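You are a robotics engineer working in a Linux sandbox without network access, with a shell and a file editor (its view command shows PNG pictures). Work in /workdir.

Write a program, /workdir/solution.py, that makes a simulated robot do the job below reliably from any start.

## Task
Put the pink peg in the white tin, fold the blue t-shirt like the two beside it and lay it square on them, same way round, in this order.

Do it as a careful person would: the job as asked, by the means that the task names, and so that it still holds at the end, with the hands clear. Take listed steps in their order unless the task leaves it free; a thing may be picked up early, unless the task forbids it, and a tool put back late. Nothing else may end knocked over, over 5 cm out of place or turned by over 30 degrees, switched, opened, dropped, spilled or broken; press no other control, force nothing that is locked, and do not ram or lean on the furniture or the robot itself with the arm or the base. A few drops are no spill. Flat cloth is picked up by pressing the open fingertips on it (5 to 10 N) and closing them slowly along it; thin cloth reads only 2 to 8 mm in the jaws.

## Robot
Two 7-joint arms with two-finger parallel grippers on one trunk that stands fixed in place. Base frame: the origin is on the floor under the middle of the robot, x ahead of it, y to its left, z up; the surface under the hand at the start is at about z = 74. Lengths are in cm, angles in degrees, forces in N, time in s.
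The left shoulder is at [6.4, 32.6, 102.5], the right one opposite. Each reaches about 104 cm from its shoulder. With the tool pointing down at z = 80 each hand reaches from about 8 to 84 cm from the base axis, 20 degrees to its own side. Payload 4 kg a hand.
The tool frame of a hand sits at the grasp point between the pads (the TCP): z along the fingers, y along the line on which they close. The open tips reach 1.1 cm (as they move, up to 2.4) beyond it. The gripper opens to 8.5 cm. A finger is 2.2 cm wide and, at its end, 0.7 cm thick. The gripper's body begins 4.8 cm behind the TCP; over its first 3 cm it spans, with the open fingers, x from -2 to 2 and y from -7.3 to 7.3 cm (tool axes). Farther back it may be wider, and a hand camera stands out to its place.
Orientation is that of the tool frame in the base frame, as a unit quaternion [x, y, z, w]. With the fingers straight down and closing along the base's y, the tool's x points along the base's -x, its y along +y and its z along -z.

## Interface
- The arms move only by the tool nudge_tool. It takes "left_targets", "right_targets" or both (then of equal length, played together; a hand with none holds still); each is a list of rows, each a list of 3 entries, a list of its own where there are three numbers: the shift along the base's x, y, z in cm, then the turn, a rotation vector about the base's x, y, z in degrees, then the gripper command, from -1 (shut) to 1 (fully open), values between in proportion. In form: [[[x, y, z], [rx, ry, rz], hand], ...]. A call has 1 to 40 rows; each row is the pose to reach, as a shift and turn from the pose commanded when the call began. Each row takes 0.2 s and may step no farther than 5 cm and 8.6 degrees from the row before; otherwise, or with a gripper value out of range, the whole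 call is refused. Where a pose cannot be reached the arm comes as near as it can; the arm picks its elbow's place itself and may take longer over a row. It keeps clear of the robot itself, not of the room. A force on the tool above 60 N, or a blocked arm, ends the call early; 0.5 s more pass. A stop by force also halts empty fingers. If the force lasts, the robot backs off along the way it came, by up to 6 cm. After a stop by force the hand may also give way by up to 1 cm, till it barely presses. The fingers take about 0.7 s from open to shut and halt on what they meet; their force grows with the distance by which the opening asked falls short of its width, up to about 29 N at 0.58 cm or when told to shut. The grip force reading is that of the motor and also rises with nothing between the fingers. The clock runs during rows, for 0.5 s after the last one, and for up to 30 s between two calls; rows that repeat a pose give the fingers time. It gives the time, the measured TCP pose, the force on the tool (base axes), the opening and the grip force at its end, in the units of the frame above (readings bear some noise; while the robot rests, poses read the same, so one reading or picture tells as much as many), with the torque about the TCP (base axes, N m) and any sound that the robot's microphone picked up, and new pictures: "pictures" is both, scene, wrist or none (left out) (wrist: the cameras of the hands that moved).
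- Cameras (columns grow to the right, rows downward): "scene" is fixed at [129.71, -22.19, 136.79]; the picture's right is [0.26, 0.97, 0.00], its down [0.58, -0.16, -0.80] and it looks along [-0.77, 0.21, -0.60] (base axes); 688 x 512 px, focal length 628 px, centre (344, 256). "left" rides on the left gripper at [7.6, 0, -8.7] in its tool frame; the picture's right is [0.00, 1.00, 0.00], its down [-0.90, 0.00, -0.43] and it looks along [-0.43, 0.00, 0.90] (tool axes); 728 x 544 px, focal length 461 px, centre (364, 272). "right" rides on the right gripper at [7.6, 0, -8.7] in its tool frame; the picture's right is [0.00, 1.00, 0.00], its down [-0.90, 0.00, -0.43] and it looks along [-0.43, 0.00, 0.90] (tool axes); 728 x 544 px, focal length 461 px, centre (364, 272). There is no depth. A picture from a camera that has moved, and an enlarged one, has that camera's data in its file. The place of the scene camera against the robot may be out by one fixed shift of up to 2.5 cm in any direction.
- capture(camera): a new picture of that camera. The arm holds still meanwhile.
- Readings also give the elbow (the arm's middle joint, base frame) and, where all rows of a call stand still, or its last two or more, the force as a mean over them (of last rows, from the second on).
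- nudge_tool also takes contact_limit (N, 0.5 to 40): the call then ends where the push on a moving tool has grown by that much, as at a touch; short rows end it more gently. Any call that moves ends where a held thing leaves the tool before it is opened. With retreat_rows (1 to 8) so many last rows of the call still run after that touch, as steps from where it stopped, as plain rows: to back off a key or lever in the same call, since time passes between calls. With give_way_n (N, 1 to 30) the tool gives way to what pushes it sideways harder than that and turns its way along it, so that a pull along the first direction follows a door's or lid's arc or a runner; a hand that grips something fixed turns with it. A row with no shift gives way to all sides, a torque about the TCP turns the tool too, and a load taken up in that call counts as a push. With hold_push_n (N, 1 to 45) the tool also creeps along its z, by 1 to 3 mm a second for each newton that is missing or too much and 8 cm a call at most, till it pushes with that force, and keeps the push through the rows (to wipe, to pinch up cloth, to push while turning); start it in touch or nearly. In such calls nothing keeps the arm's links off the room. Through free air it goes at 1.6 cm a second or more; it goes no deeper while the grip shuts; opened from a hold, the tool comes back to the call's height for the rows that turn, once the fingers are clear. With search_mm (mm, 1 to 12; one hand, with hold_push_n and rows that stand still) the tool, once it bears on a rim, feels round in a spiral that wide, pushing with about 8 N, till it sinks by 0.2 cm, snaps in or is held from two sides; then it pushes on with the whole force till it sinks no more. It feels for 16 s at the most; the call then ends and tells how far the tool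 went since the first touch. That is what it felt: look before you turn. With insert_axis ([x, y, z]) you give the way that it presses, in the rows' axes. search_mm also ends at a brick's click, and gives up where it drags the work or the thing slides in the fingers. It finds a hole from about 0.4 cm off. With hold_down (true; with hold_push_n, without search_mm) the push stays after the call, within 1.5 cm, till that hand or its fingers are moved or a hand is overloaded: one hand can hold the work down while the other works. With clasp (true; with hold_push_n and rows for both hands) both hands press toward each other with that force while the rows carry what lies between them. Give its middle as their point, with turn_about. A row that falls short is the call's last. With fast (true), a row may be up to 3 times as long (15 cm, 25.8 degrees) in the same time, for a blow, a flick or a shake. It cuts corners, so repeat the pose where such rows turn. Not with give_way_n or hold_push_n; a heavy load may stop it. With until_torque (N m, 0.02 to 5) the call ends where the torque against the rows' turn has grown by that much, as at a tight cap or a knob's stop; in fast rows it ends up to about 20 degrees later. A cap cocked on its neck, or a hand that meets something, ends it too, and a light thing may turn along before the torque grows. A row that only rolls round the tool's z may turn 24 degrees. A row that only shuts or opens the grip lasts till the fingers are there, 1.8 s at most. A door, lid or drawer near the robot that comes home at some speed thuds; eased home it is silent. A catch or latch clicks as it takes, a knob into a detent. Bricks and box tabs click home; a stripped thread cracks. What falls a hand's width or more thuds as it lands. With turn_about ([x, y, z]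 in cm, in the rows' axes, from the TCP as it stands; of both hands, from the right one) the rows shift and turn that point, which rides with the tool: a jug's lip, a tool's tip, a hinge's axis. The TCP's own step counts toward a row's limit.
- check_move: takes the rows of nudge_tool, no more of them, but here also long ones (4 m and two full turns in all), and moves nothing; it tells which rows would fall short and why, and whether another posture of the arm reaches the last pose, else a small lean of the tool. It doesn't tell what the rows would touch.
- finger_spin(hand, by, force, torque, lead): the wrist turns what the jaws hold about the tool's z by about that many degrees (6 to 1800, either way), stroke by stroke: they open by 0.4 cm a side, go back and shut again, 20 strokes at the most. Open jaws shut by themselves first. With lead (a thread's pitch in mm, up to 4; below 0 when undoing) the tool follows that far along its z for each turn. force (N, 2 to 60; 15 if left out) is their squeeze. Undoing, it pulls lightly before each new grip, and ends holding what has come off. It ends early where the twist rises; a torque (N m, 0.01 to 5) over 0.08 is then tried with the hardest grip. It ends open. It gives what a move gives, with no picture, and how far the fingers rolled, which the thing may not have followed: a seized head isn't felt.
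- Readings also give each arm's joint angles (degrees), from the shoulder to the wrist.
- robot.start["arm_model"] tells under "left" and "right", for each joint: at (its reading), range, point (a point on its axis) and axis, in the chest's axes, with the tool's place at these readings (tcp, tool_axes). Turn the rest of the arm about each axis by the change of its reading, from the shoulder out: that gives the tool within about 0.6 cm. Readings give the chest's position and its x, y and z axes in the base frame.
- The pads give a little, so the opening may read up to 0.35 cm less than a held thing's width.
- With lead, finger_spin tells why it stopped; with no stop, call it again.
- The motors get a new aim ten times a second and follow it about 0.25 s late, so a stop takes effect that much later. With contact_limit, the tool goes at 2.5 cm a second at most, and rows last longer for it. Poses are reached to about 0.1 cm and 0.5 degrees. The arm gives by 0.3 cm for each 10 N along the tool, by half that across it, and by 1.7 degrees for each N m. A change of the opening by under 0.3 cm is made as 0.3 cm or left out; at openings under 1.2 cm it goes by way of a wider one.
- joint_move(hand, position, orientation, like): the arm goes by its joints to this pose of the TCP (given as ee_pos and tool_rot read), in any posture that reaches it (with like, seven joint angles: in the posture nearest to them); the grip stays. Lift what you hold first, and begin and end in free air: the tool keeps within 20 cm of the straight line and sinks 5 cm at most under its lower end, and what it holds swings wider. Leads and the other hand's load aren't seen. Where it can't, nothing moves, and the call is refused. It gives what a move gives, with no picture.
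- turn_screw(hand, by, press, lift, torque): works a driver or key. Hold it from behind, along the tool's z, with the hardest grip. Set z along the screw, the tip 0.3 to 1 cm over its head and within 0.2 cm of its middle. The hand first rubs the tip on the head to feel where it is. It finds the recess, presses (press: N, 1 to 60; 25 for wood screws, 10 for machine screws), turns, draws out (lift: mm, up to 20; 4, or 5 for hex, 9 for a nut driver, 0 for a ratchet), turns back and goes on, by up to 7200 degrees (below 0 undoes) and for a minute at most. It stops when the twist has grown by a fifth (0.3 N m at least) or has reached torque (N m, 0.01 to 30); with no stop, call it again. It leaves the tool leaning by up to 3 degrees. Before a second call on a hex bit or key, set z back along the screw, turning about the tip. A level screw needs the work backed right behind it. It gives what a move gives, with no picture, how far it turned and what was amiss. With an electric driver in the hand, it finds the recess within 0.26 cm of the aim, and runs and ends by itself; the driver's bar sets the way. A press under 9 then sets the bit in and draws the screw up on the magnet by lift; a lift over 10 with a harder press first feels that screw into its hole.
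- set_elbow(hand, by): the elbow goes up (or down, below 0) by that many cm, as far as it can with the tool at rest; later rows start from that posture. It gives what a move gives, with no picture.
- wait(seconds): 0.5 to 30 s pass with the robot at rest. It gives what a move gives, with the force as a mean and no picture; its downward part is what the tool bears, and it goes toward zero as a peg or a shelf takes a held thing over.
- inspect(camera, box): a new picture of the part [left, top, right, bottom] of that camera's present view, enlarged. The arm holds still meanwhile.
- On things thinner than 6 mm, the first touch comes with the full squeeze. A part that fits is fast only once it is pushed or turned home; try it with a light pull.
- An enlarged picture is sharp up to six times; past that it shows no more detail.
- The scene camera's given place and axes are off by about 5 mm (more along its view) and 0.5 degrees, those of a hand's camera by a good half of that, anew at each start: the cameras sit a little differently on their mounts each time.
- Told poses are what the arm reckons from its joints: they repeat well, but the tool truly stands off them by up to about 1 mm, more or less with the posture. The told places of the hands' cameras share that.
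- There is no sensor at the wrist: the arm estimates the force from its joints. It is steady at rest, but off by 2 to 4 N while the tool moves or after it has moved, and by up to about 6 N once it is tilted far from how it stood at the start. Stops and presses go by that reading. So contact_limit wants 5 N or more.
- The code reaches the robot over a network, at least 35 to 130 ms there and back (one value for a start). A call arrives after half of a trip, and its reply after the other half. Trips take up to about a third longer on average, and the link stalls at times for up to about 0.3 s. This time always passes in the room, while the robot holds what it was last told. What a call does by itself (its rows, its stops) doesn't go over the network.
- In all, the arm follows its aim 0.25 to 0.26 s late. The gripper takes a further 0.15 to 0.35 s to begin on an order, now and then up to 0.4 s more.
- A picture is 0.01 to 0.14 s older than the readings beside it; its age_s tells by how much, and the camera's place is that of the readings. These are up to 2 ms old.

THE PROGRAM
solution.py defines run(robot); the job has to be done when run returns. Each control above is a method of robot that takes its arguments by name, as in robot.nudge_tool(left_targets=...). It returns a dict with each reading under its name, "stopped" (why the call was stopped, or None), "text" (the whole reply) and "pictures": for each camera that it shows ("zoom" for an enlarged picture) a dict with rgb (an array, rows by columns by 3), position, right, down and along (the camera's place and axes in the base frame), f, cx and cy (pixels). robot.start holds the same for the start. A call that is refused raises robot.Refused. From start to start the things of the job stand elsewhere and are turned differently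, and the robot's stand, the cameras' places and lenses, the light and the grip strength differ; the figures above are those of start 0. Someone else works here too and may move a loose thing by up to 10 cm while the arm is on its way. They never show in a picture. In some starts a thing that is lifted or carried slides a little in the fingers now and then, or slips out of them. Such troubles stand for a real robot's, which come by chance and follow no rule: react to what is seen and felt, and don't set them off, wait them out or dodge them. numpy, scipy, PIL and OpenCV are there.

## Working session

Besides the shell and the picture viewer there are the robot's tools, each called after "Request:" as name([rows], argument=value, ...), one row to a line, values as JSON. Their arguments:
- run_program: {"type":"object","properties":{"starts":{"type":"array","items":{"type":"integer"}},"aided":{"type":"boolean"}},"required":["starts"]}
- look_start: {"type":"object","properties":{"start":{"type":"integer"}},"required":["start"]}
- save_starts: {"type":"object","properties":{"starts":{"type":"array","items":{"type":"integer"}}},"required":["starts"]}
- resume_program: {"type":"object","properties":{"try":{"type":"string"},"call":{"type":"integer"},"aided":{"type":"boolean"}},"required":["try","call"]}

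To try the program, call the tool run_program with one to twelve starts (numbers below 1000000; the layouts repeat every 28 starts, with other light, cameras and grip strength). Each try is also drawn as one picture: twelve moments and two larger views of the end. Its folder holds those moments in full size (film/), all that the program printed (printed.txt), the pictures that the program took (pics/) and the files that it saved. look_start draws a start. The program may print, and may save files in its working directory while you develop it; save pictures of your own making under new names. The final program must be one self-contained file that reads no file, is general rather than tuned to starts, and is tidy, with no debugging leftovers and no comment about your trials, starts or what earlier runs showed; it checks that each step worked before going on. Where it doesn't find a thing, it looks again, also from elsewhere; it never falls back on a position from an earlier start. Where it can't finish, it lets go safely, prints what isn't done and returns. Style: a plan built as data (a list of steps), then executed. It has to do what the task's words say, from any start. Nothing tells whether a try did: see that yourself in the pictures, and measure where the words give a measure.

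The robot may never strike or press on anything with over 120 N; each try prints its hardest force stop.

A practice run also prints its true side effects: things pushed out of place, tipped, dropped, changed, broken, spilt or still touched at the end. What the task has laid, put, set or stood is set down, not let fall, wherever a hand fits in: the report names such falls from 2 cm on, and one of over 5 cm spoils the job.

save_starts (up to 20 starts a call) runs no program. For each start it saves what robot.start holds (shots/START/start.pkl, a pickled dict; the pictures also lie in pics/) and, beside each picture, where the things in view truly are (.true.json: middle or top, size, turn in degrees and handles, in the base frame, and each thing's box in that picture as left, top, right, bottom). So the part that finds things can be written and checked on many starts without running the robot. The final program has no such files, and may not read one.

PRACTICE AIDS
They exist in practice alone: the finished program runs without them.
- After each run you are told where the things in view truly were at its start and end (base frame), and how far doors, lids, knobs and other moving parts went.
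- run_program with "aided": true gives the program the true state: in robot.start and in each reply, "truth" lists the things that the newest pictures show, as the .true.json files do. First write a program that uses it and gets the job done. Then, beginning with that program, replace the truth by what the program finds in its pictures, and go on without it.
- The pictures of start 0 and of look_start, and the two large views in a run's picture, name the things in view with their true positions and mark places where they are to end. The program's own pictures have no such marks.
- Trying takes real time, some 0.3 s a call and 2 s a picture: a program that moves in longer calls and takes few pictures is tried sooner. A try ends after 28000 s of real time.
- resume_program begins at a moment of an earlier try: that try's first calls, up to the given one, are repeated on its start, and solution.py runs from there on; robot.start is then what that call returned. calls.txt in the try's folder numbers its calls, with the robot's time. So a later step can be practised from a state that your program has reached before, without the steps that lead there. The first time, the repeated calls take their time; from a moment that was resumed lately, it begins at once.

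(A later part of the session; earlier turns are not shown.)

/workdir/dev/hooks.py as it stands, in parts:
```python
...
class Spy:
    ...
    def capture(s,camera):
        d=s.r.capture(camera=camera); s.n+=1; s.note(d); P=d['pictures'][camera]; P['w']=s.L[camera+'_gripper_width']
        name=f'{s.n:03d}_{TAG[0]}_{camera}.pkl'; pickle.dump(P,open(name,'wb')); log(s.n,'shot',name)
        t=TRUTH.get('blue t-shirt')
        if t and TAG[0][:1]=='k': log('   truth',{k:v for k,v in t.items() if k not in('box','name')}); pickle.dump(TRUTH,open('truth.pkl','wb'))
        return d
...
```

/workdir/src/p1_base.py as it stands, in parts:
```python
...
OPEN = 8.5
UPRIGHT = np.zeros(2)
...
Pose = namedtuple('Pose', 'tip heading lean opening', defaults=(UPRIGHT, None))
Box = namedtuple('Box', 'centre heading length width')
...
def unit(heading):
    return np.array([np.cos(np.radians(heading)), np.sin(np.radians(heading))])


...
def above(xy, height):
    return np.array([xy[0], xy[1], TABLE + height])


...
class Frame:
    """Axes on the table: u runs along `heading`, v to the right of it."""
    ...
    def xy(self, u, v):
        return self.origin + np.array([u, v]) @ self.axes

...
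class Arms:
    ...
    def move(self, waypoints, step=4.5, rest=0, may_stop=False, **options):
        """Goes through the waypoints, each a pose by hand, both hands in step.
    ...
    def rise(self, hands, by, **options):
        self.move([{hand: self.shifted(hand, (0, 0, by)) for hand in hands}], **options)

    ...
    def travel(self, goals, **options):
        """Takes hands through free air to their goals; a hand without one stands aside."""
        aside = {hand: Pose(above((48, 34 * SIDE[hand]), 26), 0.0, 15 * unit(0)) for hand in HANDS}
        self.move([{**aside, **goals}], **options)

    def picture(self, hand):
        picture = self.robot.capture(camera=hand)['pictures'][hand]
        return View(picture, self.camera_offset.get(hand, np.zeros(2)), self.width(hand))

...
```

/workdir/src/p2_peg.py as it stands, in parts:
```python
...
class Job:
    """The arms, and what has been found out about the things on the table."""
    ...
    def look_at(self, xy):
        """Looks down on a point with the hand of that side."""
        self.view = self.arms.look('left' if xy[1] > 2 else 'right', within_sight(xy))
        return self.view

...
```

Request:
run_program(starts=[2,22,19,18,29,38,55,35], aided=true)

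```text
start 2: the program ran to its end; ended at 217 s after 110 calls; force stops 0; side effects: none; picture: runs/010_start2/film.png
truly, at the start (base frame, cm): pink peg middle [65.0, 33.4, 74.7], turned -32.0 degrees; pelota tin top [77.2, -29.5, 74.4], turned -90.0 degrees; blue t-shirt middle [68.9, 7.6, 75.0], its own corners (two of the hem, then the upper outer ends) [[61.0, 20.1, 74.2], [52.1, -0.8, 74.2], [76.5, -14.5, 74.3], [67.9, 25.8, 74.1]], the middle of its top edge [85.3, 10.4, 74.2], 58% lying open; folded red t-shirt middle [55.6, -27.5, 77.1], turned -86.0 degrees; folded yellow t-shirt middle [56.8, -26.8, 75.0], turned -88.0 degrees; white tin middle [77.2, -29.5, 75.5], turned -90.0 degrees; wing nut middle [48.5, 51.3, 75.2], turned -90.0 degrees; wing nut middle [54.0, 51.3, 75.2], turned -90.0 degrees; buffer middle [42.9, 51.7, 74.6], turned -90.0 degrees; wing nut middle [59.5, 51.3, 75.2], turned -90.0 degrees; buffer middle [37.7, 51.7, 74.6], turned -90.0 degrees
truly, at the end (base frame, cm): pink peg middle [76.9, -29.5, 75.1], turned 89.0 degrees; pelota tin top [77.2, -29.5, 74.4], turned -90.0 degrees; blue t-shirt middle [54.4, -27.2, 79.5], its own corners (two of the hem, then the upper outer ends) [[61.0, -23.8, 79.4], [61.4, -31.1, 78.7], [54.8, -21.7, 80.8], [57.0, -27.8, 79.0]], the middle of its top edge [64.6, -26.8, 78.3], 27% lying open; wing nut middle [48.5, 51.3, 75.2], turned -90.0 degrees; wing nut middle [54.0, 51.3, 75.2], turned -90.0 degrees; buffer middle [42.9, 51.7, 74.6], turned -90.0 degrees; buffer middle [37.7, 51.7, 74.6], turned -90.0 degrees; wing nut middle [59.5, 51.3, 75.2], turned -90.0 degrees; buffer middle [32.5, 51.7, 74.6], turned -90.0 degrees; bearing ring middle [37.5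, 64.0, 75.0], turned -90.0 degrees; folded red t-shirt middle [55.6, -27.5, 77.1], turned -86.0 degrees; drum head middle [57.5, 65.0, 75.1], turned -90.0 degrees; folded yellow t-shirt middle [56.8, -26.8, 75.0], turned -88.0 degrees
Done: the peg is in the tin and the folded t-shirt lies on the pile.

start 22: the program ran to its end; ended at 218 s after 108 calls; force stops 0; side effects: none; picture: runs/010_start22/film.png
truly, at the start (base frame, cm): pink peg middle [57.7, 34.3, 74.7], turned 83.0 degrees; pelota tin top [67.2, -24.5, 74.4], turned -90.0 degrees; blue t-shirt middle [48.8, 12.8, 75.0], its own corners (two of the hem, then the upper outer ends) [[39.7, 24.3, 74.2], [33.1, 2.7, 74.2], [58.7, -8.4, 74.3], [46.0, 30.7, 74.1]], the middle of its top edge [64.9, 17.3, 74.2], 58% lying open; folded red t-shirt middle [46.7, -27.9, 77.1], turned -91.0 degrees; folded yellow t-shirt middle [47.7, -27.7, 75.0], turned -94.0 degrees; white tin middle [67.2, -24.5, 75.5], turned -90.0 degrees; wing nut middle [49.5, 56.3, 75.2], turned -90.0 degrees; wing nut middle [44.0, 56.3, 75.2], turned -90.0 degrees; wing nut middle [38.5, 56.3, 75.2], turned -90.0 degrees; buffer middle [32.9, 56.7, 74.6], turned -90.0 degrees
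truly, at the end (base frame, cm): pink peg middle [67.0, -24.5, 75.1], turned 91.0 degrees; pelota tin top [67.2, -24.5, 74.4], turned -90.0 degrees; blue t-shirt middle [46.4, -27.9, 79.7], its own corners (two of the hem, then the upper outer ends) [[53.7, -25.2, 79.2], [52.9, -29.7, 78.8], [46.9, -21.9, 80.3], [50.2, -25.2, 79.9]], the middle of its top edge [55.2, -28.0, 78.3], 25% lying open; wing nut middle [49.5, 56.3, 75.2], turned -90.0 degrees; wing nut middle [44.0, 56.3, 75.2], turned -90.0 degrees; wing nut middle [38.5, 56.3, 75.2], turned -90.0 degrees; buffer middle [32.9, 56.7, 74.6], turned -90.0 degrees; buffer middle [27.7, 56.7, 74.6], turned -90.0 degrees; folded red t-shirt middle [46.7, -27.9, 77.1], turned -91.0 degrees; buffer middle [22.5, 56.7, 74.6], turned -90.0 degrees; folded yellow t-shirt middle [47.7, -27.7, 75.0], turned -94.0 degrees
Done: the peg is in the tin and the folded t-shirt lies on the pile.

start 19: the program ran to its end; ended at 210 s after 108 calls; force stops 0; side effects: none; picture: runs/010_start19/film.png
truly, at the start (base frame, cm): pink peg middle [53.1, 23.4, 74.7], turned 76.0 degrees; pelota tin top [77.2, -34.5, 74.4], turned -90.0 degrees; blue t-shirt middle [62.3, 1.9, 75.0], its own corners (two of the hem, then the upper outer ends) [[54.7, 14.5, 74.2], [45.4, -6.1, 74.2], [69.4, -20.4, 74.3], [61.8, 20.1, 74.1]], the middle of its top edge [78.8, 4.4, 74.2], 58% lying open; folded red t-shirt middle [56.0, -37.9, 77.1], turned -90.0 degrees; folded yellow t-shirt middle [57.0, -37.6, 75.0], turned -93.0 degrees; white tin middle [77.2, -34.5, 75.5], turned -90.0 degrees; wing nut middle [48.5, 46.3, 75.2], turned -90.0 degrees; buffer middle [42.9, 46.7, 74.6], turned -90.0 degrees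; buffer middle [37.7, 46.7, 74.6], turned -90.0 degrees
truly, at the end (base frame, cm): pink peg middle [76.9, -34.5, 75.1], turned 90.0 degrees; pelota tin top [77.2, -34.5, 74.4], turned -90.0 degrees; blue t-shirt middle [55.7, -37.9, 79.8], its own corners (two of the hem, then the upper outer ends) [[62.4, -35.3, 79.7], [62.4, -40.1, 78.7], [57.6, -31.9, 81.3], [60.3, -34.2, 80.2]], the middle of its top edge [65.4, -39.3, 78.3], 24% lying open; wing nut middle [48.5, 46.3, 75.2], turned -90.0 degrees; wing nut middle [54.0, 46.3, 75.2], turned -90.0 degrees; buffer middle [42.9, 46.7, 74.6], turned -90.0 degrees; buffer middle [37.7, 46.7, 74.6], turned -90.0 degrees; wing nut middle [59.5, 46.3, 75.2], turned -90.0 degrees; buffer middle [32.5, 46.7, 74.6], turned -90.0 degrees; bearing ring middle [37.5, 59.0, 75.0], turned -90.0 degrees; drum head middle [57.5, 60.0, 75.1], turned -90.0 degrees; folded red t-shirt middle [56.0, -37.9, 77.1], turned -90.0 degrees; folded yellow t-shirt middle [57.0, -37.6, 75.0], turned -93.0 degrees
Done: the peg is in the tin and the folded t-shirt lies on the pile.

start 18: the program ran to its end; ended at 212 s after 108 calls; force stops 0; side effects: none; picture: runs/010_start18/film.png
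truly, at the start (base frame, cm): pink peg middle [51.7, 45.9, 74.7], turned -88.0 degrees; pelota tin top [72.2, -19.5, 74.4], turned -90.0 degrees; blue t-shirt middle [57.3, 22.0, 75.0], its own corners (two of the hem, then the upper outer ends) [[47.9, 33.4, 74.2], [41.7, 11.6, 74.2], [67.6, 0.9, 74.3], [54.1, 39.9, 74.1]], the middle of its top edge [73.3, 26.8, 74.2], 58% lying open; folded red t-shirt middle [50.4, -20.0, 77.1], turned -90.0 degrees; folded yellow t-shirt middle [51.4, -19.8, 75.0], turned -93.0 degrees; white tin middle [72.2, -19.5, 75.5], turned -90.0 degrees; wing nut middle [49.0, 61.3, 75.2], turned -90.0 degrees; wing nut middle [54.5, 61.3, 75.2], turned -90.0 degrees; wing nut middle [43.5, 61.3, 75.2], turned -90.0 degrees; buffer middle [37.9, 61.7, 74.6], turned -90.0 degrees
truly, at the end (base frame, cm): pink peg middle [72.3, -19.6, 75.1], turned -90.0 degrees; pelota tin top [72.2, -19.5, 74.4], turned -90.0 degrees; blue t-shirt middle [49.9, -19.2, 79.7], its own corners (two of the hem, then the upper outer ends) [[56.2, -17.0, 79.6], [56.3, -22.3, 78.7], [52.1, -14.2, 81.6], [52.7, -16.6, 79.4]], the middle of its top edge [59.8, -19.9, 78.3], 26% lying open; wing nut middle [49.0, 61.3, 75.2], turned -90.0 degrees; wing nut middle [43.5, 61.3, 75.2], turned -90.0 degrees; buffer middle [37.9, 61.7, 74.6], turned -90.0 degrees; folded red t-shirt middle [50.4, -20.0, 77.1], turned -90.0 degrees; folded yellow t-shirt middle [51.4, -19.8, 75.0], turned -93.0 degrees
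Done: the peg is in the tin and the folded t-shirt lies on the pile.

start 29: the program ran to its end; ended at 201 s after 108 calls; force stops 0; side effects: none; picture: runs/010_start29/film.png
truly, at the start (base frame, cm): pink peg middle [61.0, 29.7, 74.7], turned 101.0 degrees; pelota tin top [77.2, -34.5, 74.4], turned -90.0 degrees; blue t-shirt middle [61.4, 8.2, 75.0], its own corners (two of the hem, then the upper outer ends) [[52.8, 20.1, 74.2], [45.2, -1.2, 74.2], [70.3, -13.5, 74.3], [59.4, 26.2, 74.1]], the middle of its top edge [77.7, 12.0, 74.2], 58% lying open; folded red t-shirt middle [54.1, -35.2, 77.1], turned -90.0 degrees; folded yellow t-shirt middle [55.1, -34.9, 75.0], turned -92.0 degrees; wing nut middle [54.0, 46.3, 75.2], turned -90.0 degrees; wing nut middle [48.5, 46.3, 75.2], turned -90.0 degrees; wing nut middle [59.5, 46.3, 75.2], turned -90.0 degrees; buffer middle [42.9, 46.7, 74.6], turned -90.0 degrees; buffer middle [37.7, 46.7, 74.6], turned -90.0 degrees; buffer middle [32.5, 46.7, 74.6], turned -90.0 degrees; white tin middle [77.2, -34.5, 75.5], turned -90.0 degrees; drum head middle [57.5, 60.0, 75.1], turned -90.0 degrees; bearing ring middle [37.5, 59.0, 75.0], turned -90.0 degrees
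truly, at the end (base frame, cm): pink peg middle [77.0, -34.5, 75.1], turned -91.0 degrees; pelota tin top [77.2, -34.5, 74.4], turned -90.0 degrees; blue t-shirt middle [53.7, -34.0, 79.9], its own corners (two of the hem, then the upper outer ends) [[58.4, -31.2, 79.8], [59.8, -35.4, 79.1], [55.9, -27.9, 81.1], [57.3, -35.3, 79.7]], the middle of its top edge [63.4, -35.2, 78.3], 24% lying open; wing nut middle [48.5, 46.3, 75.2], turned -90.0 degrees; wing nut middle [54.0, 46.3, 75.2], turned -90.0 degrees; buffer middle [42.9, 46.7, 74.6], turned -90.0 degrees; buffer middle [37.7, 46.7, 74.6], turned -90.0 degrees; wing nut middle [59.5, 46.3, 75.2], turned -90.0 degrees; buffer middle [32.5, 46.7, 74.6], turned -90.0 degrees; bearing ring middle [37.5, 59.0, 75.0], turned -90.0 degrees; drum head middle [57.5, 60.0, 75.1], turned -90.0 degrees; folded red t-shirt middle [54.1, -35.2, 77.1], turned -90.0 degrees; folded yellow t-shirt middle [55.1, -34.9, 75.0], turned -92.0 degrees
Done: the peg is in the tin and the folded t-shirt lies on the pile.

start 38: the program ran to its end; ended at 210 s after 108 calls; force stops 0; side effects: none; picture: runs/010_start38/film.png
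truly, at the start (base frame, cm): pink peg middle [49.7, 26.2, 74.7], turned 93.0 degrees; pelota tin top [77.2, -29.5, 74.4], turned -90.0 degrees; blue t-shirt middle [59.8, 6.2, 75.0], its own corners (two of the hem, then the upper outer ends) [[51.5, 18.4, 74.2], [43.3, -2.7, 74.2], [68.1, -15.7, 74.3], [58.3, 24.3, 74.1]], the middle of its top edge [76.1, 9.5, 74.2], 58% lying open; folded red t-shirt middle [56.0, -31.0, 77.1], turned -77.0 degrees; folded yellow t-shirt middle [57.0, -29.7, 75.0], turned -80.0 degrees; wing nut middle [48.5, 51.3, 75.2], turned -90.0 degrees; wing nut middle [54.0, 51.3, 75.2], turned -90.0 degrees; buffer middle [42.9, 51.7, 74.6], turned -90.0 degrees; wing nut middle [59.5, 51.3, 75.2], turned -90.0 degrees; buffer middle [37.7, 51.7, 74.6], turned -90.0 degrees; white tin middle [77.2, -29.5, 75.5], turned -90.0 degrees; buffer middle [32.5, 51.7, 74.6], turned -90.0 degrees
truly, at the end (base frame, cm): pink peg middle [76.7, -28.8, 75.1], turned -90.0 degrees; pelota tin top [77.2, -29.5, 74.4], turned -90.0 degrees; blue t-shirt middle [56.2, -30.8, 79.9], its own corners (two of the hem, then the upper outer ends) [[61.0, -26.2, 79.7], [63.5, -30.8, 79.3], [55.4, -25.7, 81.1], [58.9, -27.6, 81.3]], the middle of its top edge [64.7, -30.1, 79.5], 22% lying open; wing nut middle [48.5, 51.3, 75.2], turned -90.0 degrees; wing nut middle [54.0, 51.3, 75.2], turned -90.0 degrees; buffer middle [42.9, 51.7, 74.6], turned -90.0 degrees; buffer middle [37.7, 51.7, 74.6], turned -90.0 degrees; wing nut middle [59.5, 51.3, 75.2], turned -90.0 degrees; buffer middle [32.5, 51.7, 74.6], turned -90.0 degrees; bearing ring middle [37.5, 64.0, 75.0], turned -90.0 degrees; folded red t-shirt middle [56.0, -31.0, 77.1], turned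 -77.0 degrees; drum head middle [57.5, 65.0, 75.1], turned -90.0 degrees; folded yellow t-shirt middle [57.0, -29.7, 75.0], turned -80.0 degrees
Done: the peg is in the tin and the folded t-shirt lies on the pile.

start 55: the program ran to its end; ended at 204 s after 108 calls; force stops 0; side effects: none; picture: runs/010_start55/film.png
truly, at the start (base frame, cm): pink peg middle [42.3, 33.9, 74.7], turned 159.0 degrees; pelota tin top [72.2, -34.5, 74.4], turned -90.0 degrees; blue t-shirt middle [56.2, 4.0, 75.0], its own corners (two of the hem, then the upper outer ends) [[50.6, 17.6, 74.2], [38.2, -1.4, 74.2], [59.8, -19.2, 74.3], [58.4, 22.0, 74.1]], the middle of its top edge [72.8, 3.9, 74.2], 58% lying open; folded red t-shirt middle [51.0, -31.9, 77.1], turned -100.0 degrees; folded yellow t-shirt middle [51.9, -32.1, 75.0], turned -103.0 degrees; white tin middle [72.2, -34.5, 75.5], turned -90.0 degrees; wing nut middle [49.0, 46.3, 75.2], turned -90.0 degrees; wing nut middle [43.5, 46.3, 75.2], turned -90.0 degrees; wing nut middle [54.5, 46.3, 75.2], turned -90.0 degrees; buffer middle [37.9, 46.7, 74.6], turned -90.0 degrees; buffer middle [32.7, 46.7, 74.6], turned -90.0 degrees; buffer middle [27.5, 46.7, 74.6], turned -90.0 degrees
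truly, at the end (base frame, cm): pink peg middle [72.1, -34.3, 75.1], turned -89.0 degrees; pelota tin top [72.2, -34.5, 74.4], turned -90.0 degrees; blue t-shirt middle [50.4, -31.2, 79.6], its own corners (two of the hem, then the upper outer ends) [[58.2, -30.0, 79.0], [56.7, -35.3, 78.7], [53.1, -26.3, 81.1], [50.0, -23.7, 79.1]], the middle of its top edge [60.2, -32.9, 78.3], 26% lying open; wing nut middle [49.0, 46.3, 75.2], turned -90.0 degrees; wing nut middle [43.5, 46.3, 75.2], turned -90.0 degrees; wing nut middle [54.5, 46.3, 75.2], turned -90.0 degrees; buffer middle [37.9, 46.7, 74.6], turned -90.0 degrees; buffer middle [32.7, 46.7, 74.6], turned -90.0 degrees; buffer middle [27.5, 46.7, 74.6], turned -90.0 degrees; drum head middle [52.5, 60.0, 75.1], turned -90.0 degrees; bearing ring middle [32.5, 59.0, 75.0], turned -90.0 degrees; folded red t-shirt middle [51.0, -31.9, 77.1], turned -100.0 degrees; folded yellow t-shirt middle [51.9, -32.1, 75.0], turned -103.0 degrees
Done: the peg is in the tin and the folded t-shirt lies on the pile.

start 35: the program ran to its end; ended at 238 s after 122 calls; force stops 0; side effects: none; picture: runs/010_start35/film.png
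truly, at the start (base frame, cm): pink peg middle [51.5, 37.2, 74.7], turned 138.0 degrees; pelota tin top [72.2, -29.5, 74.4], turned -90.0 degrees; blue t-shirt middle [56.6, 11.2, 75.0], its own corners (two of the hem, then the upper outer ends) [[48.8, 23.7, 74.2], [39.8, 2.9, 74.2], [64.0, -11.0, 74.3], [55.7, 29.4, 74.1]], the middle of its top edge [73.0, 13.9, 74.2], 58% lying open; folded red t-shirt middle [50.4, -27.6, 77.1], turned -87.0 degrees; folded yellow t-shirt middle [51.4, -27.0, 75.0], turned -90.0 degrees; white tin middle [72.2, -29.5, 75.5], turned -90.0 degrees; wing nut middle [49.0, 51.3, 75.2], turned -90.0 degrees; wing nut middle [43.5, 51.3, 75.2], turned -90.0 degrees; wing nut middle [54.5, 51.3, 75.2], turned -90.0 degrees; buffer middle [37.9, 51.7, 74.6], turned -90.0 degrees; buffer middle [32.7, 51.7, 74.6], turned -90.0 degrees
truly, at the end (base frame, cm): pink peg middle [72.2, -29.5, 75.1], turned -90.0 degrees; pelota tin top [72.2, -29.5, 74.4], turned -90.0 degrees; blue t-shirt middle [49.8, -27.8, 79.9], its own corners (two of the hem, then the upper outer ends) [[56.9, -25.0, 78.8], [57.2, -30.8, 78.9], [51.2, -23.0, 81.5], [49.3, -21.6, 79.2]], the middle of its top edge [58.7, -26.8, 78.3], 24% lying open; wing nut middle [49.0, 51.3, 75.2], turned -90.0 degrees; wing nut middle [43.5, 51.3, 75.2], turned -90.0 degrees; wing nut middle [54.5, 51.3, 75.2], turned -90.0 degrees; buffer middle [37.9, 51.7, 74.6], turned -90.0 degrees; buffer middle [32.7, 51.7, 74.6], turned -90.0 degrees; buffer middle [27.5, 51.7, 74.6], turned -90.0 degrees; drum head middle [52.5, 65.0, 75.1], turned -90.0 degrees; folded red t-shirt middle [50.4, -27.6, 77.1], turned -87.0 degrees; bearing ring middle [32.5, 64.0, 75.0], turned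 -90.0 degrees; folded yellow t-shirt middle [51.4, -27.0, 75.0], turned -90.0 degrees
Setback: a pinch took too little cloth
Done: the peg is in the tin and the folded t-shirt lies on the pile.
```

```bash
cd /workdir && python dev/sm.py 010 && RES=.08 python dev/st.py 010 4
```

```text
# 2 {}
   c1 [0.32, 0.24] z76.7 hem [-1. 25.1] tip [31.2 34.1] top 42.2 collar 1.3 14.9 line 102.0 vmin -0.2 
   c2 [0.24, 0.19] z76.9 width [18.6 18.8] head 100.9 v -9.5 9.6 u -2.3 42.2 
   start [40.2 41.4] 43.7 c3 [0.24, 0.19] z77.5 width [19.1 19.4] head 100.5 v -9.9 9.9 u -2.6 20.8 
   held 2.0 c4 [0.68, 0.65] z81.9 edges [0.1 0. 1.2 1. ] pile [ 5.3 21.7 17.9] 
   TRUE size None centre [-1.2, -0.4] yaw None -86.0 neck [9.0, -0.1] corners [[-11.1, -9.4], [-10.4, 9.6], [9.6, 7.9], [8.7, -10.1]] red [18.9, 22.9, 2.1]
# 18 {}
   c1 [0.48, 0.22] z76.9 hem [-0.7 26.4] tip [32.2 34.7] top 42.9 collar 2.2 15.2 line 100.5 vmin -0.3 
   c2 [0.22, 0.18] z77.0 width [19.2 18. ] head 101.1 v -9.6 9.6 u -1.7 43.1 
   start [41. 41.6] 44.2 c3 [0.3, 0.33] z78.0 width [18.1 19.4] head 103.8 v -9.6 9.7 u -2.9 20.8 
   held 2.0 c4 [0.63, 0.85] z82.7 edges [-0.8 0. 1.5 -0.2] pile [ 0.1 21.9 17.8] 
   TRUE size None centre [-0.5, -0.8] yaw None -90.0 neck [9.4, -0.1] corners [[-9.1, -10.4], [-9.6, 8.5], [10.6, 8.1], [9.6, -8.6]] red [18.9, 22.9, 2.1]
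# 19 {}
   c1 [0.29, 0.35] z76.9 hem [-0.6 25.4] tip [31.8 33.8] top 43.0 collar 1.5 14.3 line 102.0 vmin -0.3 
   c2 [0.24, 0.24] z76.9 width [18.9 18.2] head 102.2 v -9.5 9.5 u -1.8 43.2 
   start [40.7 42.2] 44.3 c3 [0.24, 0.32] z77.4 width [17.8 18.9] head 102.7 v -9.5 9.6 u -1.8 21.0 
   held 2.3 c4 [0.83, 0.8] z82.9 edges [-0.9 0.3 0.5 0.8] pile [ 0.1 21.5 17.6] 
   TRUE size None centre [-0.3, 0.0] yaw None -90.0 neck [9.4, 1.4] corners [[-9.0, -9.6], [-9.8, 9.2], [10.4, 8.0], [10.3, -7.6]] red [18.9, 22.9, 2.1]
# 22 {}
   c1 [0.48, 0.35] z76.7 hem [-1.9 24.4] tip [29.9 34.5] top 42.1 collar 1.8 15.3 line 103.1 vmin -0.3 
   c2 [0.29, 0.32] z77.3 width [18.6 18.7] head 102.9 v -9.6 9.6 u -2.5 42.1 
   start [40.2 40.9] 43.9 c3 [0.29, 0.32] z78.0 width [18.3 19.1] head 103.2 v -9.6 9.8 u -2.0 20.8 
   held 2.0 c4 [0.8, 0.77] z82.7 edges [-1.2 -0.4 0.7 1.1] pile [-0.1 21.9 17.8] 
   TRUE size None centre [-0.3, 0.0] yaw None -91.0 neck [8.5, -0.0] corners [[-9.5, -9.6], [-8.8, 9.8], [8.6, 8.8], [9.9, -8.8]] red [18.9, 22.9, 2.1]
# 29 {c=2.8, d=0.85, DU=31.3, dv=8.0, sl1=1.7, sweep3=0, end3=-1, turn4=0.8}
   c1 [0.48, 0.36] z77.4 hem [-0.5 25.1] tip [32.4 33.7] top 43.0 collar 1.2 14.2 line 100.9 vmin -0.2 
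   c2 [0.24, 0.24] z77.4 width [18.8 18. ] head 100.8 v -9.4 9.5 u -1.8 42.9 
   start [40.6 42.2] 44.0 c3 [0.32, 0.28] z77.8 width [18.2 19.3] head 101.4 v -9.6 9.8 u -3.5 20.2 
   held 2.0 c4 [0.76, 0.88] z83.1 edges [-1. 0.9 2.1 -0.6] pile [-0. 21.5 17.7] 
   TRUE size None centre [-0.4, -1.2] yaw None -90.0 neck [9.3, 0.0] corners [[-9.0, -11.0], [-9.6, 8.0], [10.5, 7.8], [9.9, -8.2]] red [18.9, 22.9, 2.1]
# 35 {sweep1=0, open1=4, lean3=20, sweep4=2.5, open4=3.5, h4=2.0}
   c1 [0.4, 0.23] z76.6 hem [-1.6 24.6] tip [30. 34.7] top 41.9 collar 1.8 15.4 line 102.2 vmin -0.4 
   c2 [0.23, 0.23] z77.4 width [18.8 18.8] head 100.5 v -9.7 9.6 u -1.8 41.8 
   start [39.4 40.2] 42.7 c3 [0.23, 0.26] z78.5 width [18.6 19.3] head 100.6 v -9.7 9.8 u -0.7 20.5 
   !! c4 SETBACK Setback('a pinch took too little cloth')
   !! k4 CHECK FAILED k4
   held 2.0 c4 [0.43, 0.82] z78.1 edges [ -4.3 1.9 28.2 -24.1] pile [ 2.8 21.6 17.8] z78.1 
   held 2.0 c4 [0.76, 0.82] z82.7 edges [-0.9 -0. -0.1 1.9] pile [ 3. 21.6 17.7] 
   TRUE size None centre [-0.6, 0.2] yaw None -87.0 neck [8.3, -0.4] corners [[-9.8, -9.0], [-8.5, 10.5], [10.5, 7.5], [9.6, -8.2]] red [18.9, 22.9, 2.1]
# 38 {sweep1=4.5, lift1=0, hs1=1.3, lift3=0, end3=1.5, w4=7, in4=2.4, side4=2.4}
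   c1 [0.55, 0.4] z76.2 hem [-1.1 24.5] tip [30.9 33.9] top 42.3 collar 1.3 15.0 line 102.9 vmin -0.3 
   c2 [0.4, 0.25] z77.2 width [18.5 18.5] head 101.9 v -9.6 9.6 u -1.9 42.2 
   start [39.9 41.1] 43.5 c3 [0.33, 0.33] z77.7 width [17.5 19.1] head 103.8 v -9.4 9.6 u -0.2 21.7 
   held 4.2 c4 [0.88, 0.88] z83.3 edges [-2.1 -0.4 0.3 0.9] pile [13.8 21.6 17.6] 
   TRUE size None centre [0.2, -0.1] yaw None -77.0 neck [8.7, 1.1] corners [[-8.2, -9.4], [-7.9, 9.4], [10.4, 8.2], [9.9, -8.2]] red [18.9, 22.9, 2.1]
# 55 {c=1.4, d=1.2, dv=9.0, DU=30.4, sl1=2.7, w3=3.5, in3=1.2, w4=5, in4=1.6, side4=1.6}
   c1 [0.3, 0.22] z76.4 hem [-1.5 25.1] tip [30.6 35.3] top 42.4 collar 2.3 16.0 line 102.9 vmin -0.3 
   c2 [0.3, 0.22] z77.5 width [18.4 18.4] head 101.9 v -9.5 9.5 u -2.1 42.3 
   start [40.9 41.3] 43.7 c3 [0.18, 0.22] z77.6 width [18.1 18.9] head 103.5 v -9.5 9.6 u -2.2 20.7 
   held 1.6 c4 [0.7, 0.59] z82.4 edges [-0.9 0.2 0.8 0.4] pile [-9.4 21.7 17.7] 
   TRUE size None centre [-0.7, -0.6] yaw None -100.0 neck [9.2, -0.6] corners [[-9.8, 9.2], [10.0, 7.8], [10.1, -9.1], [-10.1, -9.7]] red [18.9, 22.9, 2.1]
```

View /workdir/view/a.png

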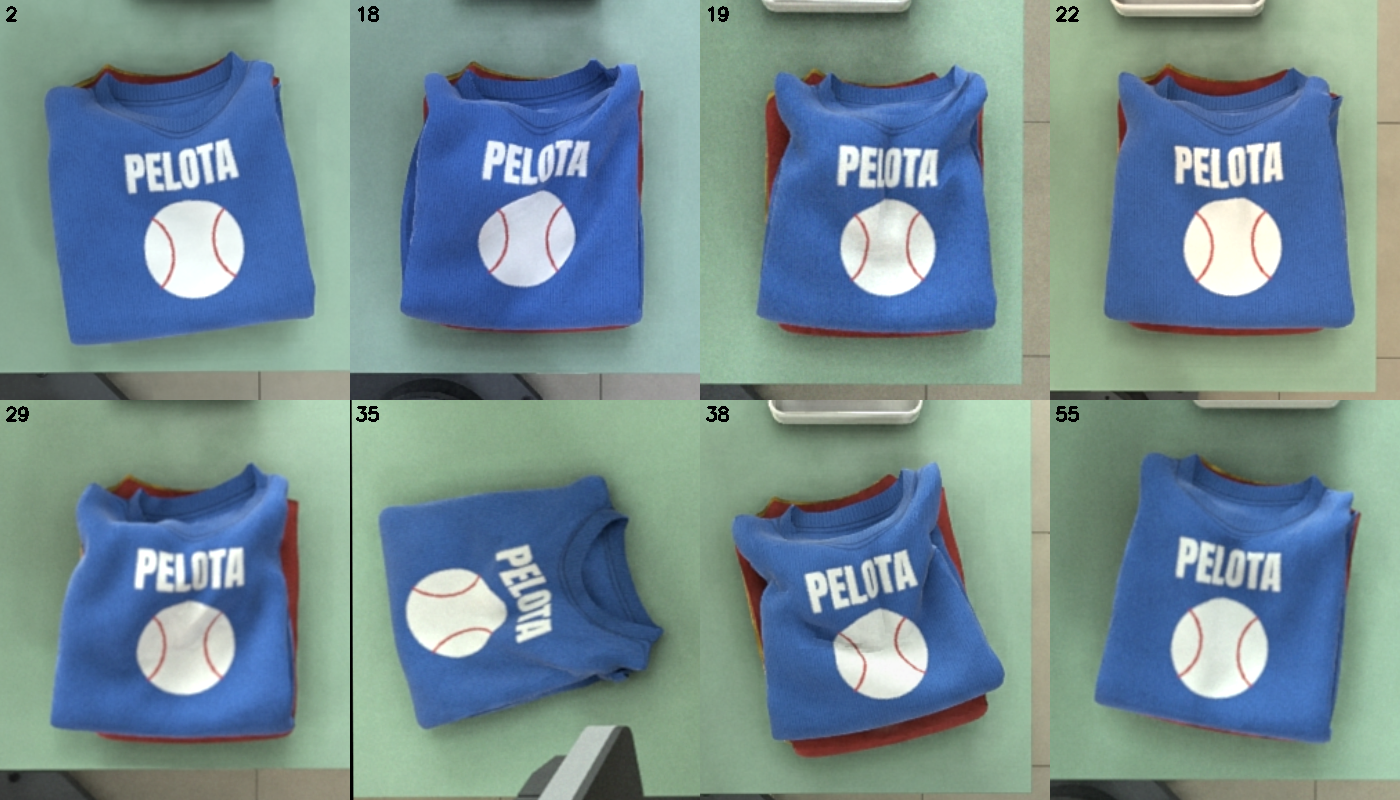

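```bash
cd /workdir && ls runs/010_start2/film; python - <<'EOF'
import cv2,glob,numpy as np,pickle
ims=[]
for s in (2,18,19,22,55,35):
    f=sorted(glob.glob(f'runs/010_start{s}/film/*'))
    im=cv2.imread(f[-1]); print(f[-1],im.shape)
print(pickle.load(open('runs/010_start2/truth.pkl','rb'))['blue t-shirt'])
print(pickle.load(open('runs/010_start2/truth.pkl','rb'))['folded red t-shirt'])
EOF
```

```text
00_0s.png
01_25s.png
02_37s.png
03_57s.png
04_68s.png
05_86s.png
06_98s.png
07_120s.png
08_136s.png
09_164s.png
10_184s.png
11_217s.png
runs/010_start2/film/11_217s.png (400, 640, 3)
runs/010_start18/film/11_212s.png (400, 640, 3)
runs/010_start19/film/11_210s.png (400, 640, 3)
runs/010_start22/film/11_218s.png (400, 640, 3)
runs/010_start55/film/11_204s.png (400, 640, 3)
runs/010_start35/film/11_238s.png (400, 640, 3)
{'name': 'blue t-shirt', 'centre': [54.4, -27.2, 79.5], 'corners': [[43.9, -18.9, 79.8], [45.9, -37.8, 79.2], [65.7, -34.7, 79.9], [63.6, -16.8, 78.8]], 'top_z': 81.9, 'own_corners': [[61.0, -23.8, 79.4], [61.4, -31.1, 78.7], [54.8, -21.7, 80.8], [57.0, -27.8, 79.0]], 'lies_open': 0.27, 'neck': [64.6, -26.8, 78.3]}
{'name': 'folded red t-shirt', 'centre': [55.6, -27.5, 77.1], 'size': [18.9, 22.9, 2.1], 'yaw': -86.0, 'tilt': 0, 'foot_top_z': [76.1, 78.2]}
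```

View /workdir/runs/010_start22/film.png

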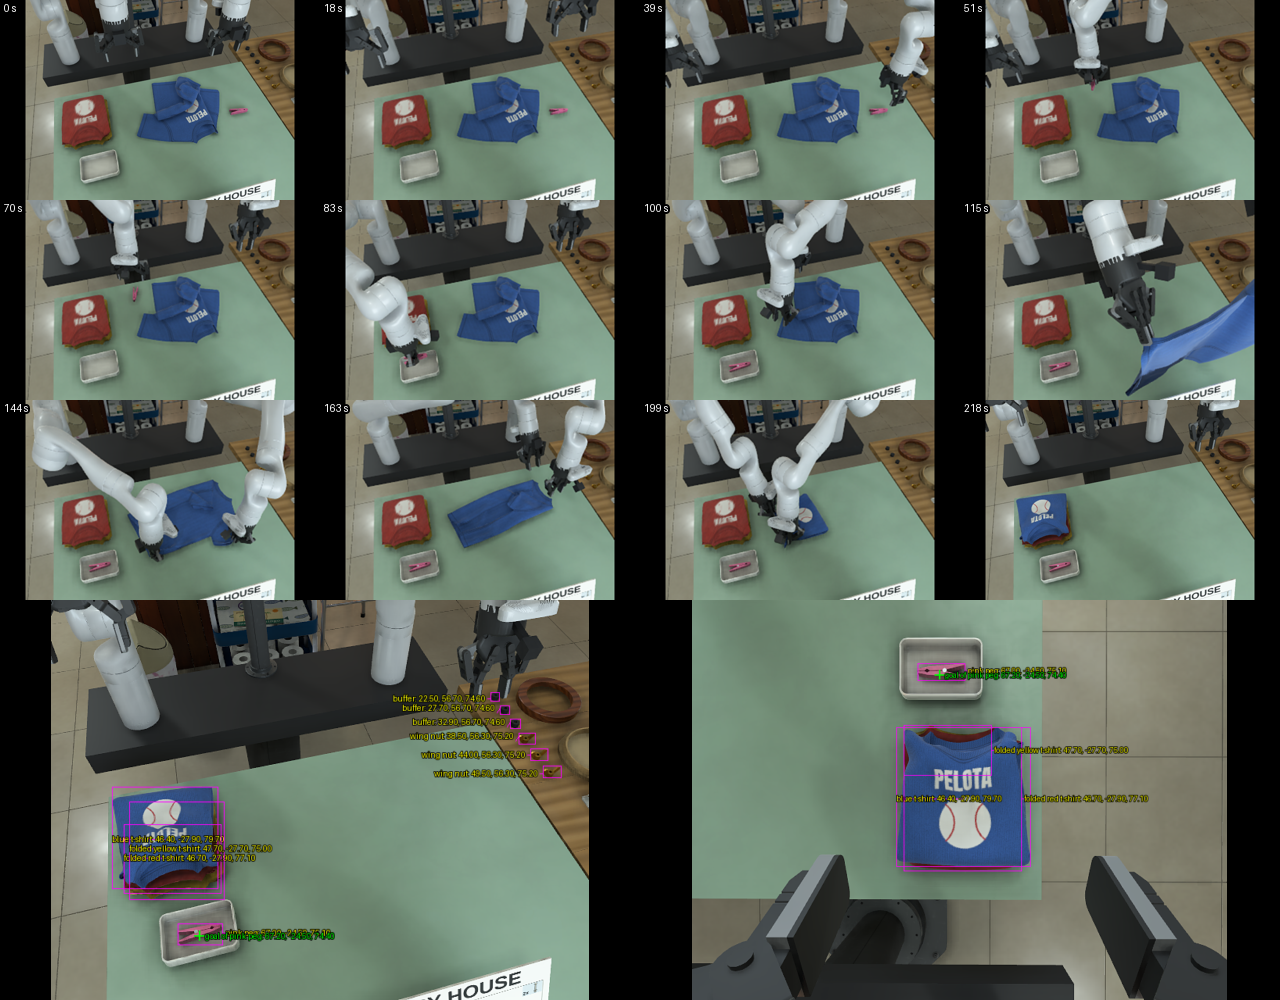

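```bash
cd /workdir && RES=.16 python dev/st.py 010 123
```

```text
(no output)
```

View /workdir/view/a.png

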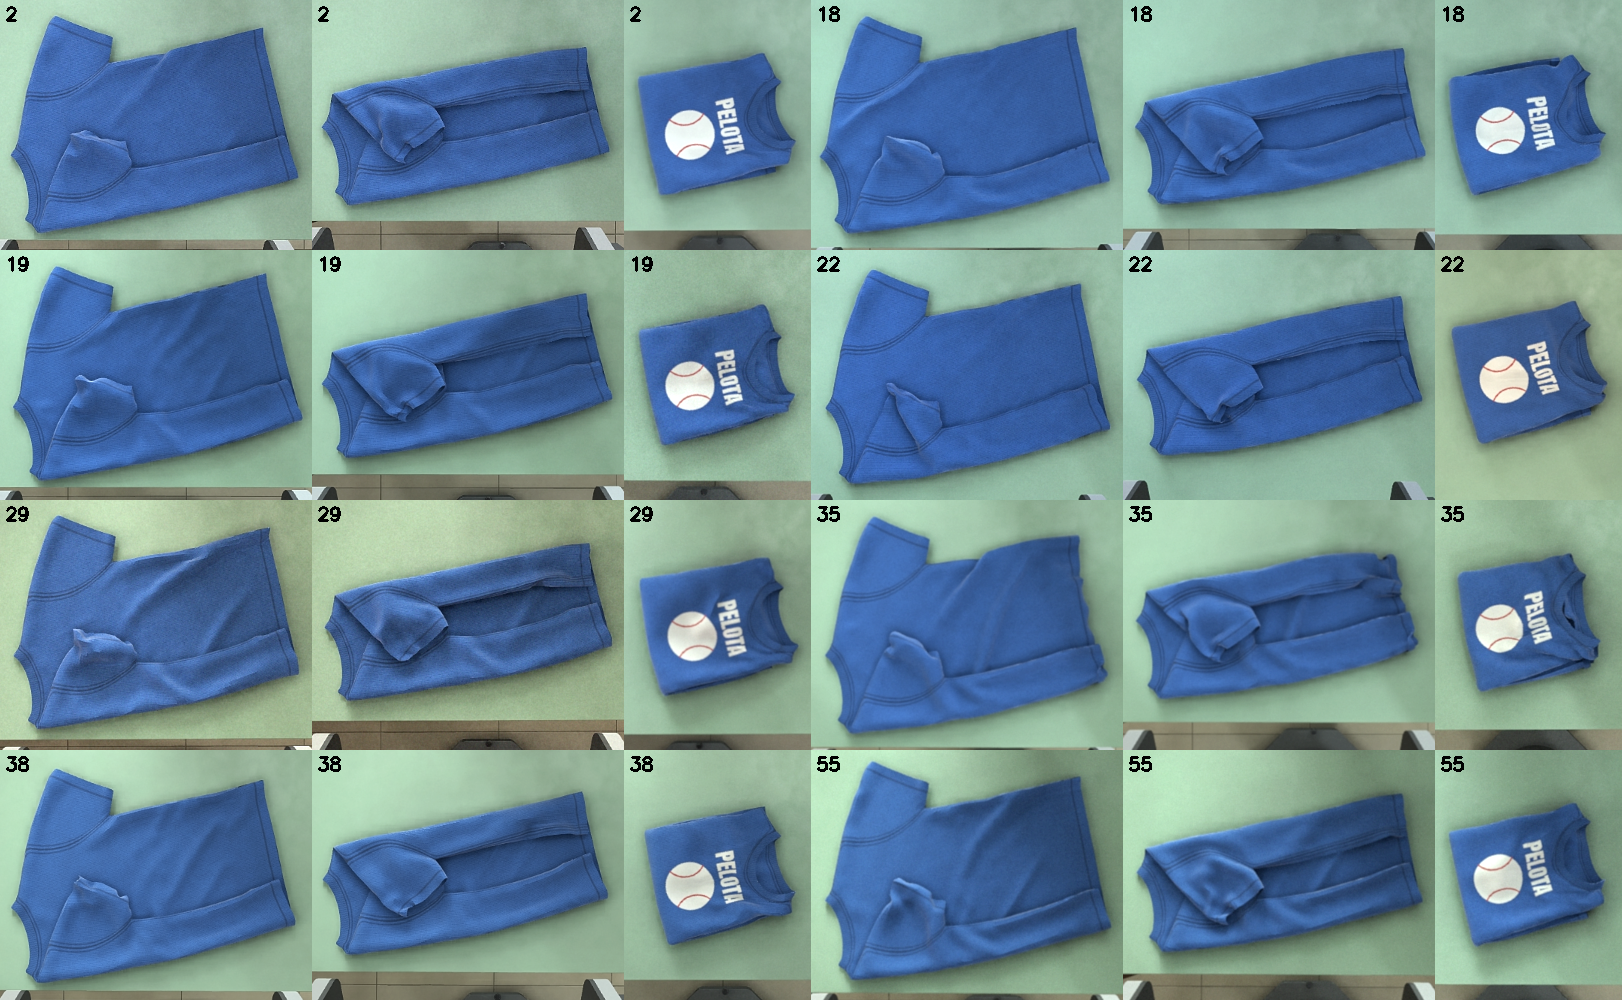

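```bash
cd /workdir && tail -22 runs/010_start22/calls.txt | cut -c1-120; grep -n "==\|^[0-9]* mv" runs/010_start22/log.txt | tail -18 | cut -c1-150
cat > dev/r1.py <<'EOF'
VAR={}
def side_views(job,tag):
    a=job.arms; c=job.pile.centre
    TAG[0]='k'+tag
    d=a.robot.r.inspect(camera='scene',box=scene_box(a,c)); pickle.dump(d['pictures']['zoom'],open(f'z{tag}_scene.pkl','wb'))
    a.travel({'left':Pose(above(c+(0,24),9),-90.,45*unit(-90)*1.0,OPEN)._replace(lean=75*unit(-90),tip=above(c+(0,17),3.5))},rest=2); a.picture('left')
    a.rise(['left'],20)
def scene_box(a,c):
    P=a.robot.start['pictures'].get('scene') or a.robot.r.capture(camera='scene')['pictures']['scene']
    d=np.r_[c,79]-P['position']; z=d@P['along']; u,v=P['cx']+P['f']*(d@P['right'])/z,P['cy']+P['f']*(d@P['down'])/z
    return [int(u-90),int(v-70),int(u+90),int(v+70)]
def run(robot):
    job=Job(Spy(robot)); a=job.arms
    job.pile=Box(np.array([46.65,-27.7]),0.,21.7,17.8)
    side_views(job,'a')
    # pat with closed fingers
    pile=Frame(job.pile.centre,0)
    for u,v in((7,-6.5),(7,6.5),(2,0),(-8,5),(-8,-5)):
        a.travel({'right':Pose(above(pile.xy(u,v),11),0.,UPRIGHT,3.0)})
        a.move([{'right':Pose(above(pile.xy(u,v),4.6),0.,UPRIGHT,3.0)}],step=1.5,may_stop=True,contact_limit=8)
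        a.rise(['right'],7)
    job.look_at(job.pile.centre)
    side_views(job,'b')
EOF
cat src/p1_base.py src/p2_peg.py src/p3_cloth.py src/p4_plan.py dev/hooks.py dev/r1.py > solution.py
```

```text
87 173.6 s nudge_tool
88 175.0 s nudge_tool
89 176.6 s nudge_tool
90 177.8 s nudge_tool
91 184.4 s nudge_tool
92 184.5 s capture
93 187.0 s nudge_tool
94 187.1 s capture
95 190.1 s nudge_tool
96 190.2 s capture
97 190.4 s capture
98 191.8 s nudge_tool
99 193.0 s nudge_tool
100 198.6 s nudge_tool
101 204.6 s nudge_tool
102 204.8 s capture
103 208.2 s nudge_tool
104 210.1 s nudge_tool
105 211.3 s nudge_tool
106 212.3 s nudge_tool
107 217.3 s nudge_tool
108 217.4 s capture
119:88 mv t=175.0 |l [62.3,-3.4,79.1] Fz=-0.7 w=3.01 j=[20,69,-41,47,40,75,-63] |r [46.9,-8.0,79.1] Fz=-0.7 w=3.01 j=[-14,63,-71,111,78,52,101]  
120:89 mv t=176.6 |l [63.0,-6.8,82.7] Fz=0.4 w=3.01 j=[26,71,-40,33,38,83,-60] |r [47.7,-11.4,82.6] Fz=-2.0 w=3.01 j=[-21,60,-75,111,72,54,109]  
121:90 mv t=177.8 |l [63.0,-6.8,89.7] Fz=-0.2 w=3.01 j=[28,67,-40,26,37,92,-57] |r [47.8,-11.4,89.6] Fz=-1.1 w=3.01 j=[-24,55,-83,106,62,62,115]  
122:== k3 folded_in_half
123:91 mv t=184.4 |l [47.4,34.0,102.2] Fz=-0.2 w=3.01 j=[-57,16,-69,106,22,55,-20] |r [44.2,0.0,118.8] Fz=-1.0 w=8.51 j=[24,18,-43,69,35,86,-63]  
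127:== c4 lay_on_pile
128:93 mv t=187.0 |l [47.4,34.0,102.2] Fz=-0.3 w=3.01 j=[-58,17,-69,105,22,55,-19] |r [40.4,-27.8,118.9] Fz=0.1 w=8.51 j=[-10,-13,-16,96,-1,71,-6]  
132:95 mv t=190.1 |l [61.8,-5.6,85.9] Fz=-0.1 w=6.02 j=[16,61,-49,58,47,68,-27] |r [47.9,-9.2,86.1] Fz=1.3 w=6.05 j=[5,32,-27,108,12,30,21]  
135:98 mv t=191.8 |l [61.8,-5.5,77.4] Fz=0.7 w=6.02 j=[16,67,-47,63,52,58,-32] |r [47.9,-9.2,77.5] Fz=0.9 w=6.05 j=[10,41,-20,112,17,16,18]  
136:99 mv t=193.0 |l [61.9,-5.6,76.7] Fz=1.2 w=6.02 j=[16,67,-46,63,52,58,-32] |r [48.0,-9.0,76.8] Fz=1.5 w=6.05 j=[11,42,-19,112,17,15,18]  
137:100 mv t=198.6 |l [61.7,-6.0,76.8] Fz=6.6 w=0.8 j=[16,67,-46,63,52,58,-31] |r [48.5,-8.9,76.8] Fz=8.7 w=0.77 j=[12,42,-19,112,18,14,18]  
138:101 mv t=204.6 |l [35.7,-20.3,104.8] Fz=0.2 w=0.7 j=[37,39,-42,61,20,74,-117] |r [35.2,-35.3,104.7] Fz=-0.2 w=0.7 j=[-25,6,-8,103,-12,82,154]  
140:103 mv t=208.2 |l [54.2,-20.5,81.7] Fz=0.4 w=0.7 j=[31,66,-37,49,26,61,-101] |r [54.4,-35.4,81.8] Fz=3.3 w=0.7 j=[-17,44,-9,88,-9,56,151]  
141:104 mv t=210.1 |l [54.3,-20.3,81.7] Fz=0.4 w=4.51 j=[31,66,-37,49,26,61,-101] |r [54.4,-35.5,81.8] Fz=-0.6 w=4.51 j=[-17,45,-9,88,-9,56,151]  
142:105 mv t=211.3 |l [54.3,-20.3,84.7] Fz=-1.0 w=4.51 j=[31,64,-37,47,25,64,-100] |r [54.5,-35.5,84.7] Fz=-1.2 w=4.51 j=[-17,42,-9,87,-9,60,150]  
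143:106 mv t=212.3 |l [54.2,-20.3,91.7] Fz=0.8 w=4.51 j=[33,60,-37,41,23,73,-99] |r [54.4,-35.5,91.8] Fz=-0.7 w=4.51 j=[-17,36,-10,82,-8,69,147]  
144:== k4 lies_on_pile
145:107 mv t=217.3 |l [47.4,34.0,102.2] Fz=0.2 w=4.51 j=[-55,15,-65,105,19,55,-17] |r [43.4,-27.9,118.8] Fz=0.1 w=8.51 j=[4,-9,-6,94,4,70,-11]  
```

Request:
resume_program(try="010_start22", call=108, aided=true)

```text
start 22: the program ran to its end; ended at 264 s after 27 calls; force stops 0; side effects: none; picture: runs/011_start22/film.png
truly, at the start (base frame, cm): pink peg middle [57.7, 34.3, 74.7], turned 83.0 degrees; pelota tin top [67.2, -24.5, 74.4], turned -90.0 degrees; blue t-shirt middle [48.8, 12.8, 75.0], its own corners (two of the hem, then the upper outer ends) [[39.7, 24.3, 74.2], [33.1, 2.7, 74.2], [58.7, -8.4, 74.3], [46.0, 30.7, 74.1]], the middle of its top edge [64.9, 17.3, 74.2], 58% lying open; folded red t-shirt middle [46.7, -27.9, 77.1], turned -91.0 degrees; folded yellow t-shirt middle [47.7, -27.7, 75.0], turned -94.0 degrees; white tin middle [67.2, -24.5, 75.5], turned -90.0 degrees; wing nut middle [49.5, 56.3, 75.2], turned -90.0 degrees; wing nut middle [44.0, 56.3, 75.2], turned -90.0 degrees; wing nut middle [38.5, 56.3, 75.2], turned -90.0 degrees; buffer middle [32.9, 56.7, 74.6], turned -90.0 degrees
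truly, at the end (base frame, cm): pink peg middle [67.0, -24.5, 75.1], turned 91.0 degrees; pelota tin top [67.2, -24.5, 74.4], turned -90.0 degrees; blue t-shirt middle [46.4, -27.9, 79.4], its own corners (two of the hem, then the upper outer ends) [[54.3, -25.9, 78.9], [53.1, -29.3, 78.9], [46.8, -21.8, 80.1], [50.0, -25.2, 79.5]], the middle of its top edge [57.0, -28.0, 78.3], 27% lying open; folded red t-shirt middle [46.7, -27.9, 77.1], turned -91.0 degrees; folded yellow t-shirt middle [47.7, -27.7, 75.0], turned -94.0 degrees; white tin middle [67.2, -24.5, 75.5], turned -90.0 degrees
```

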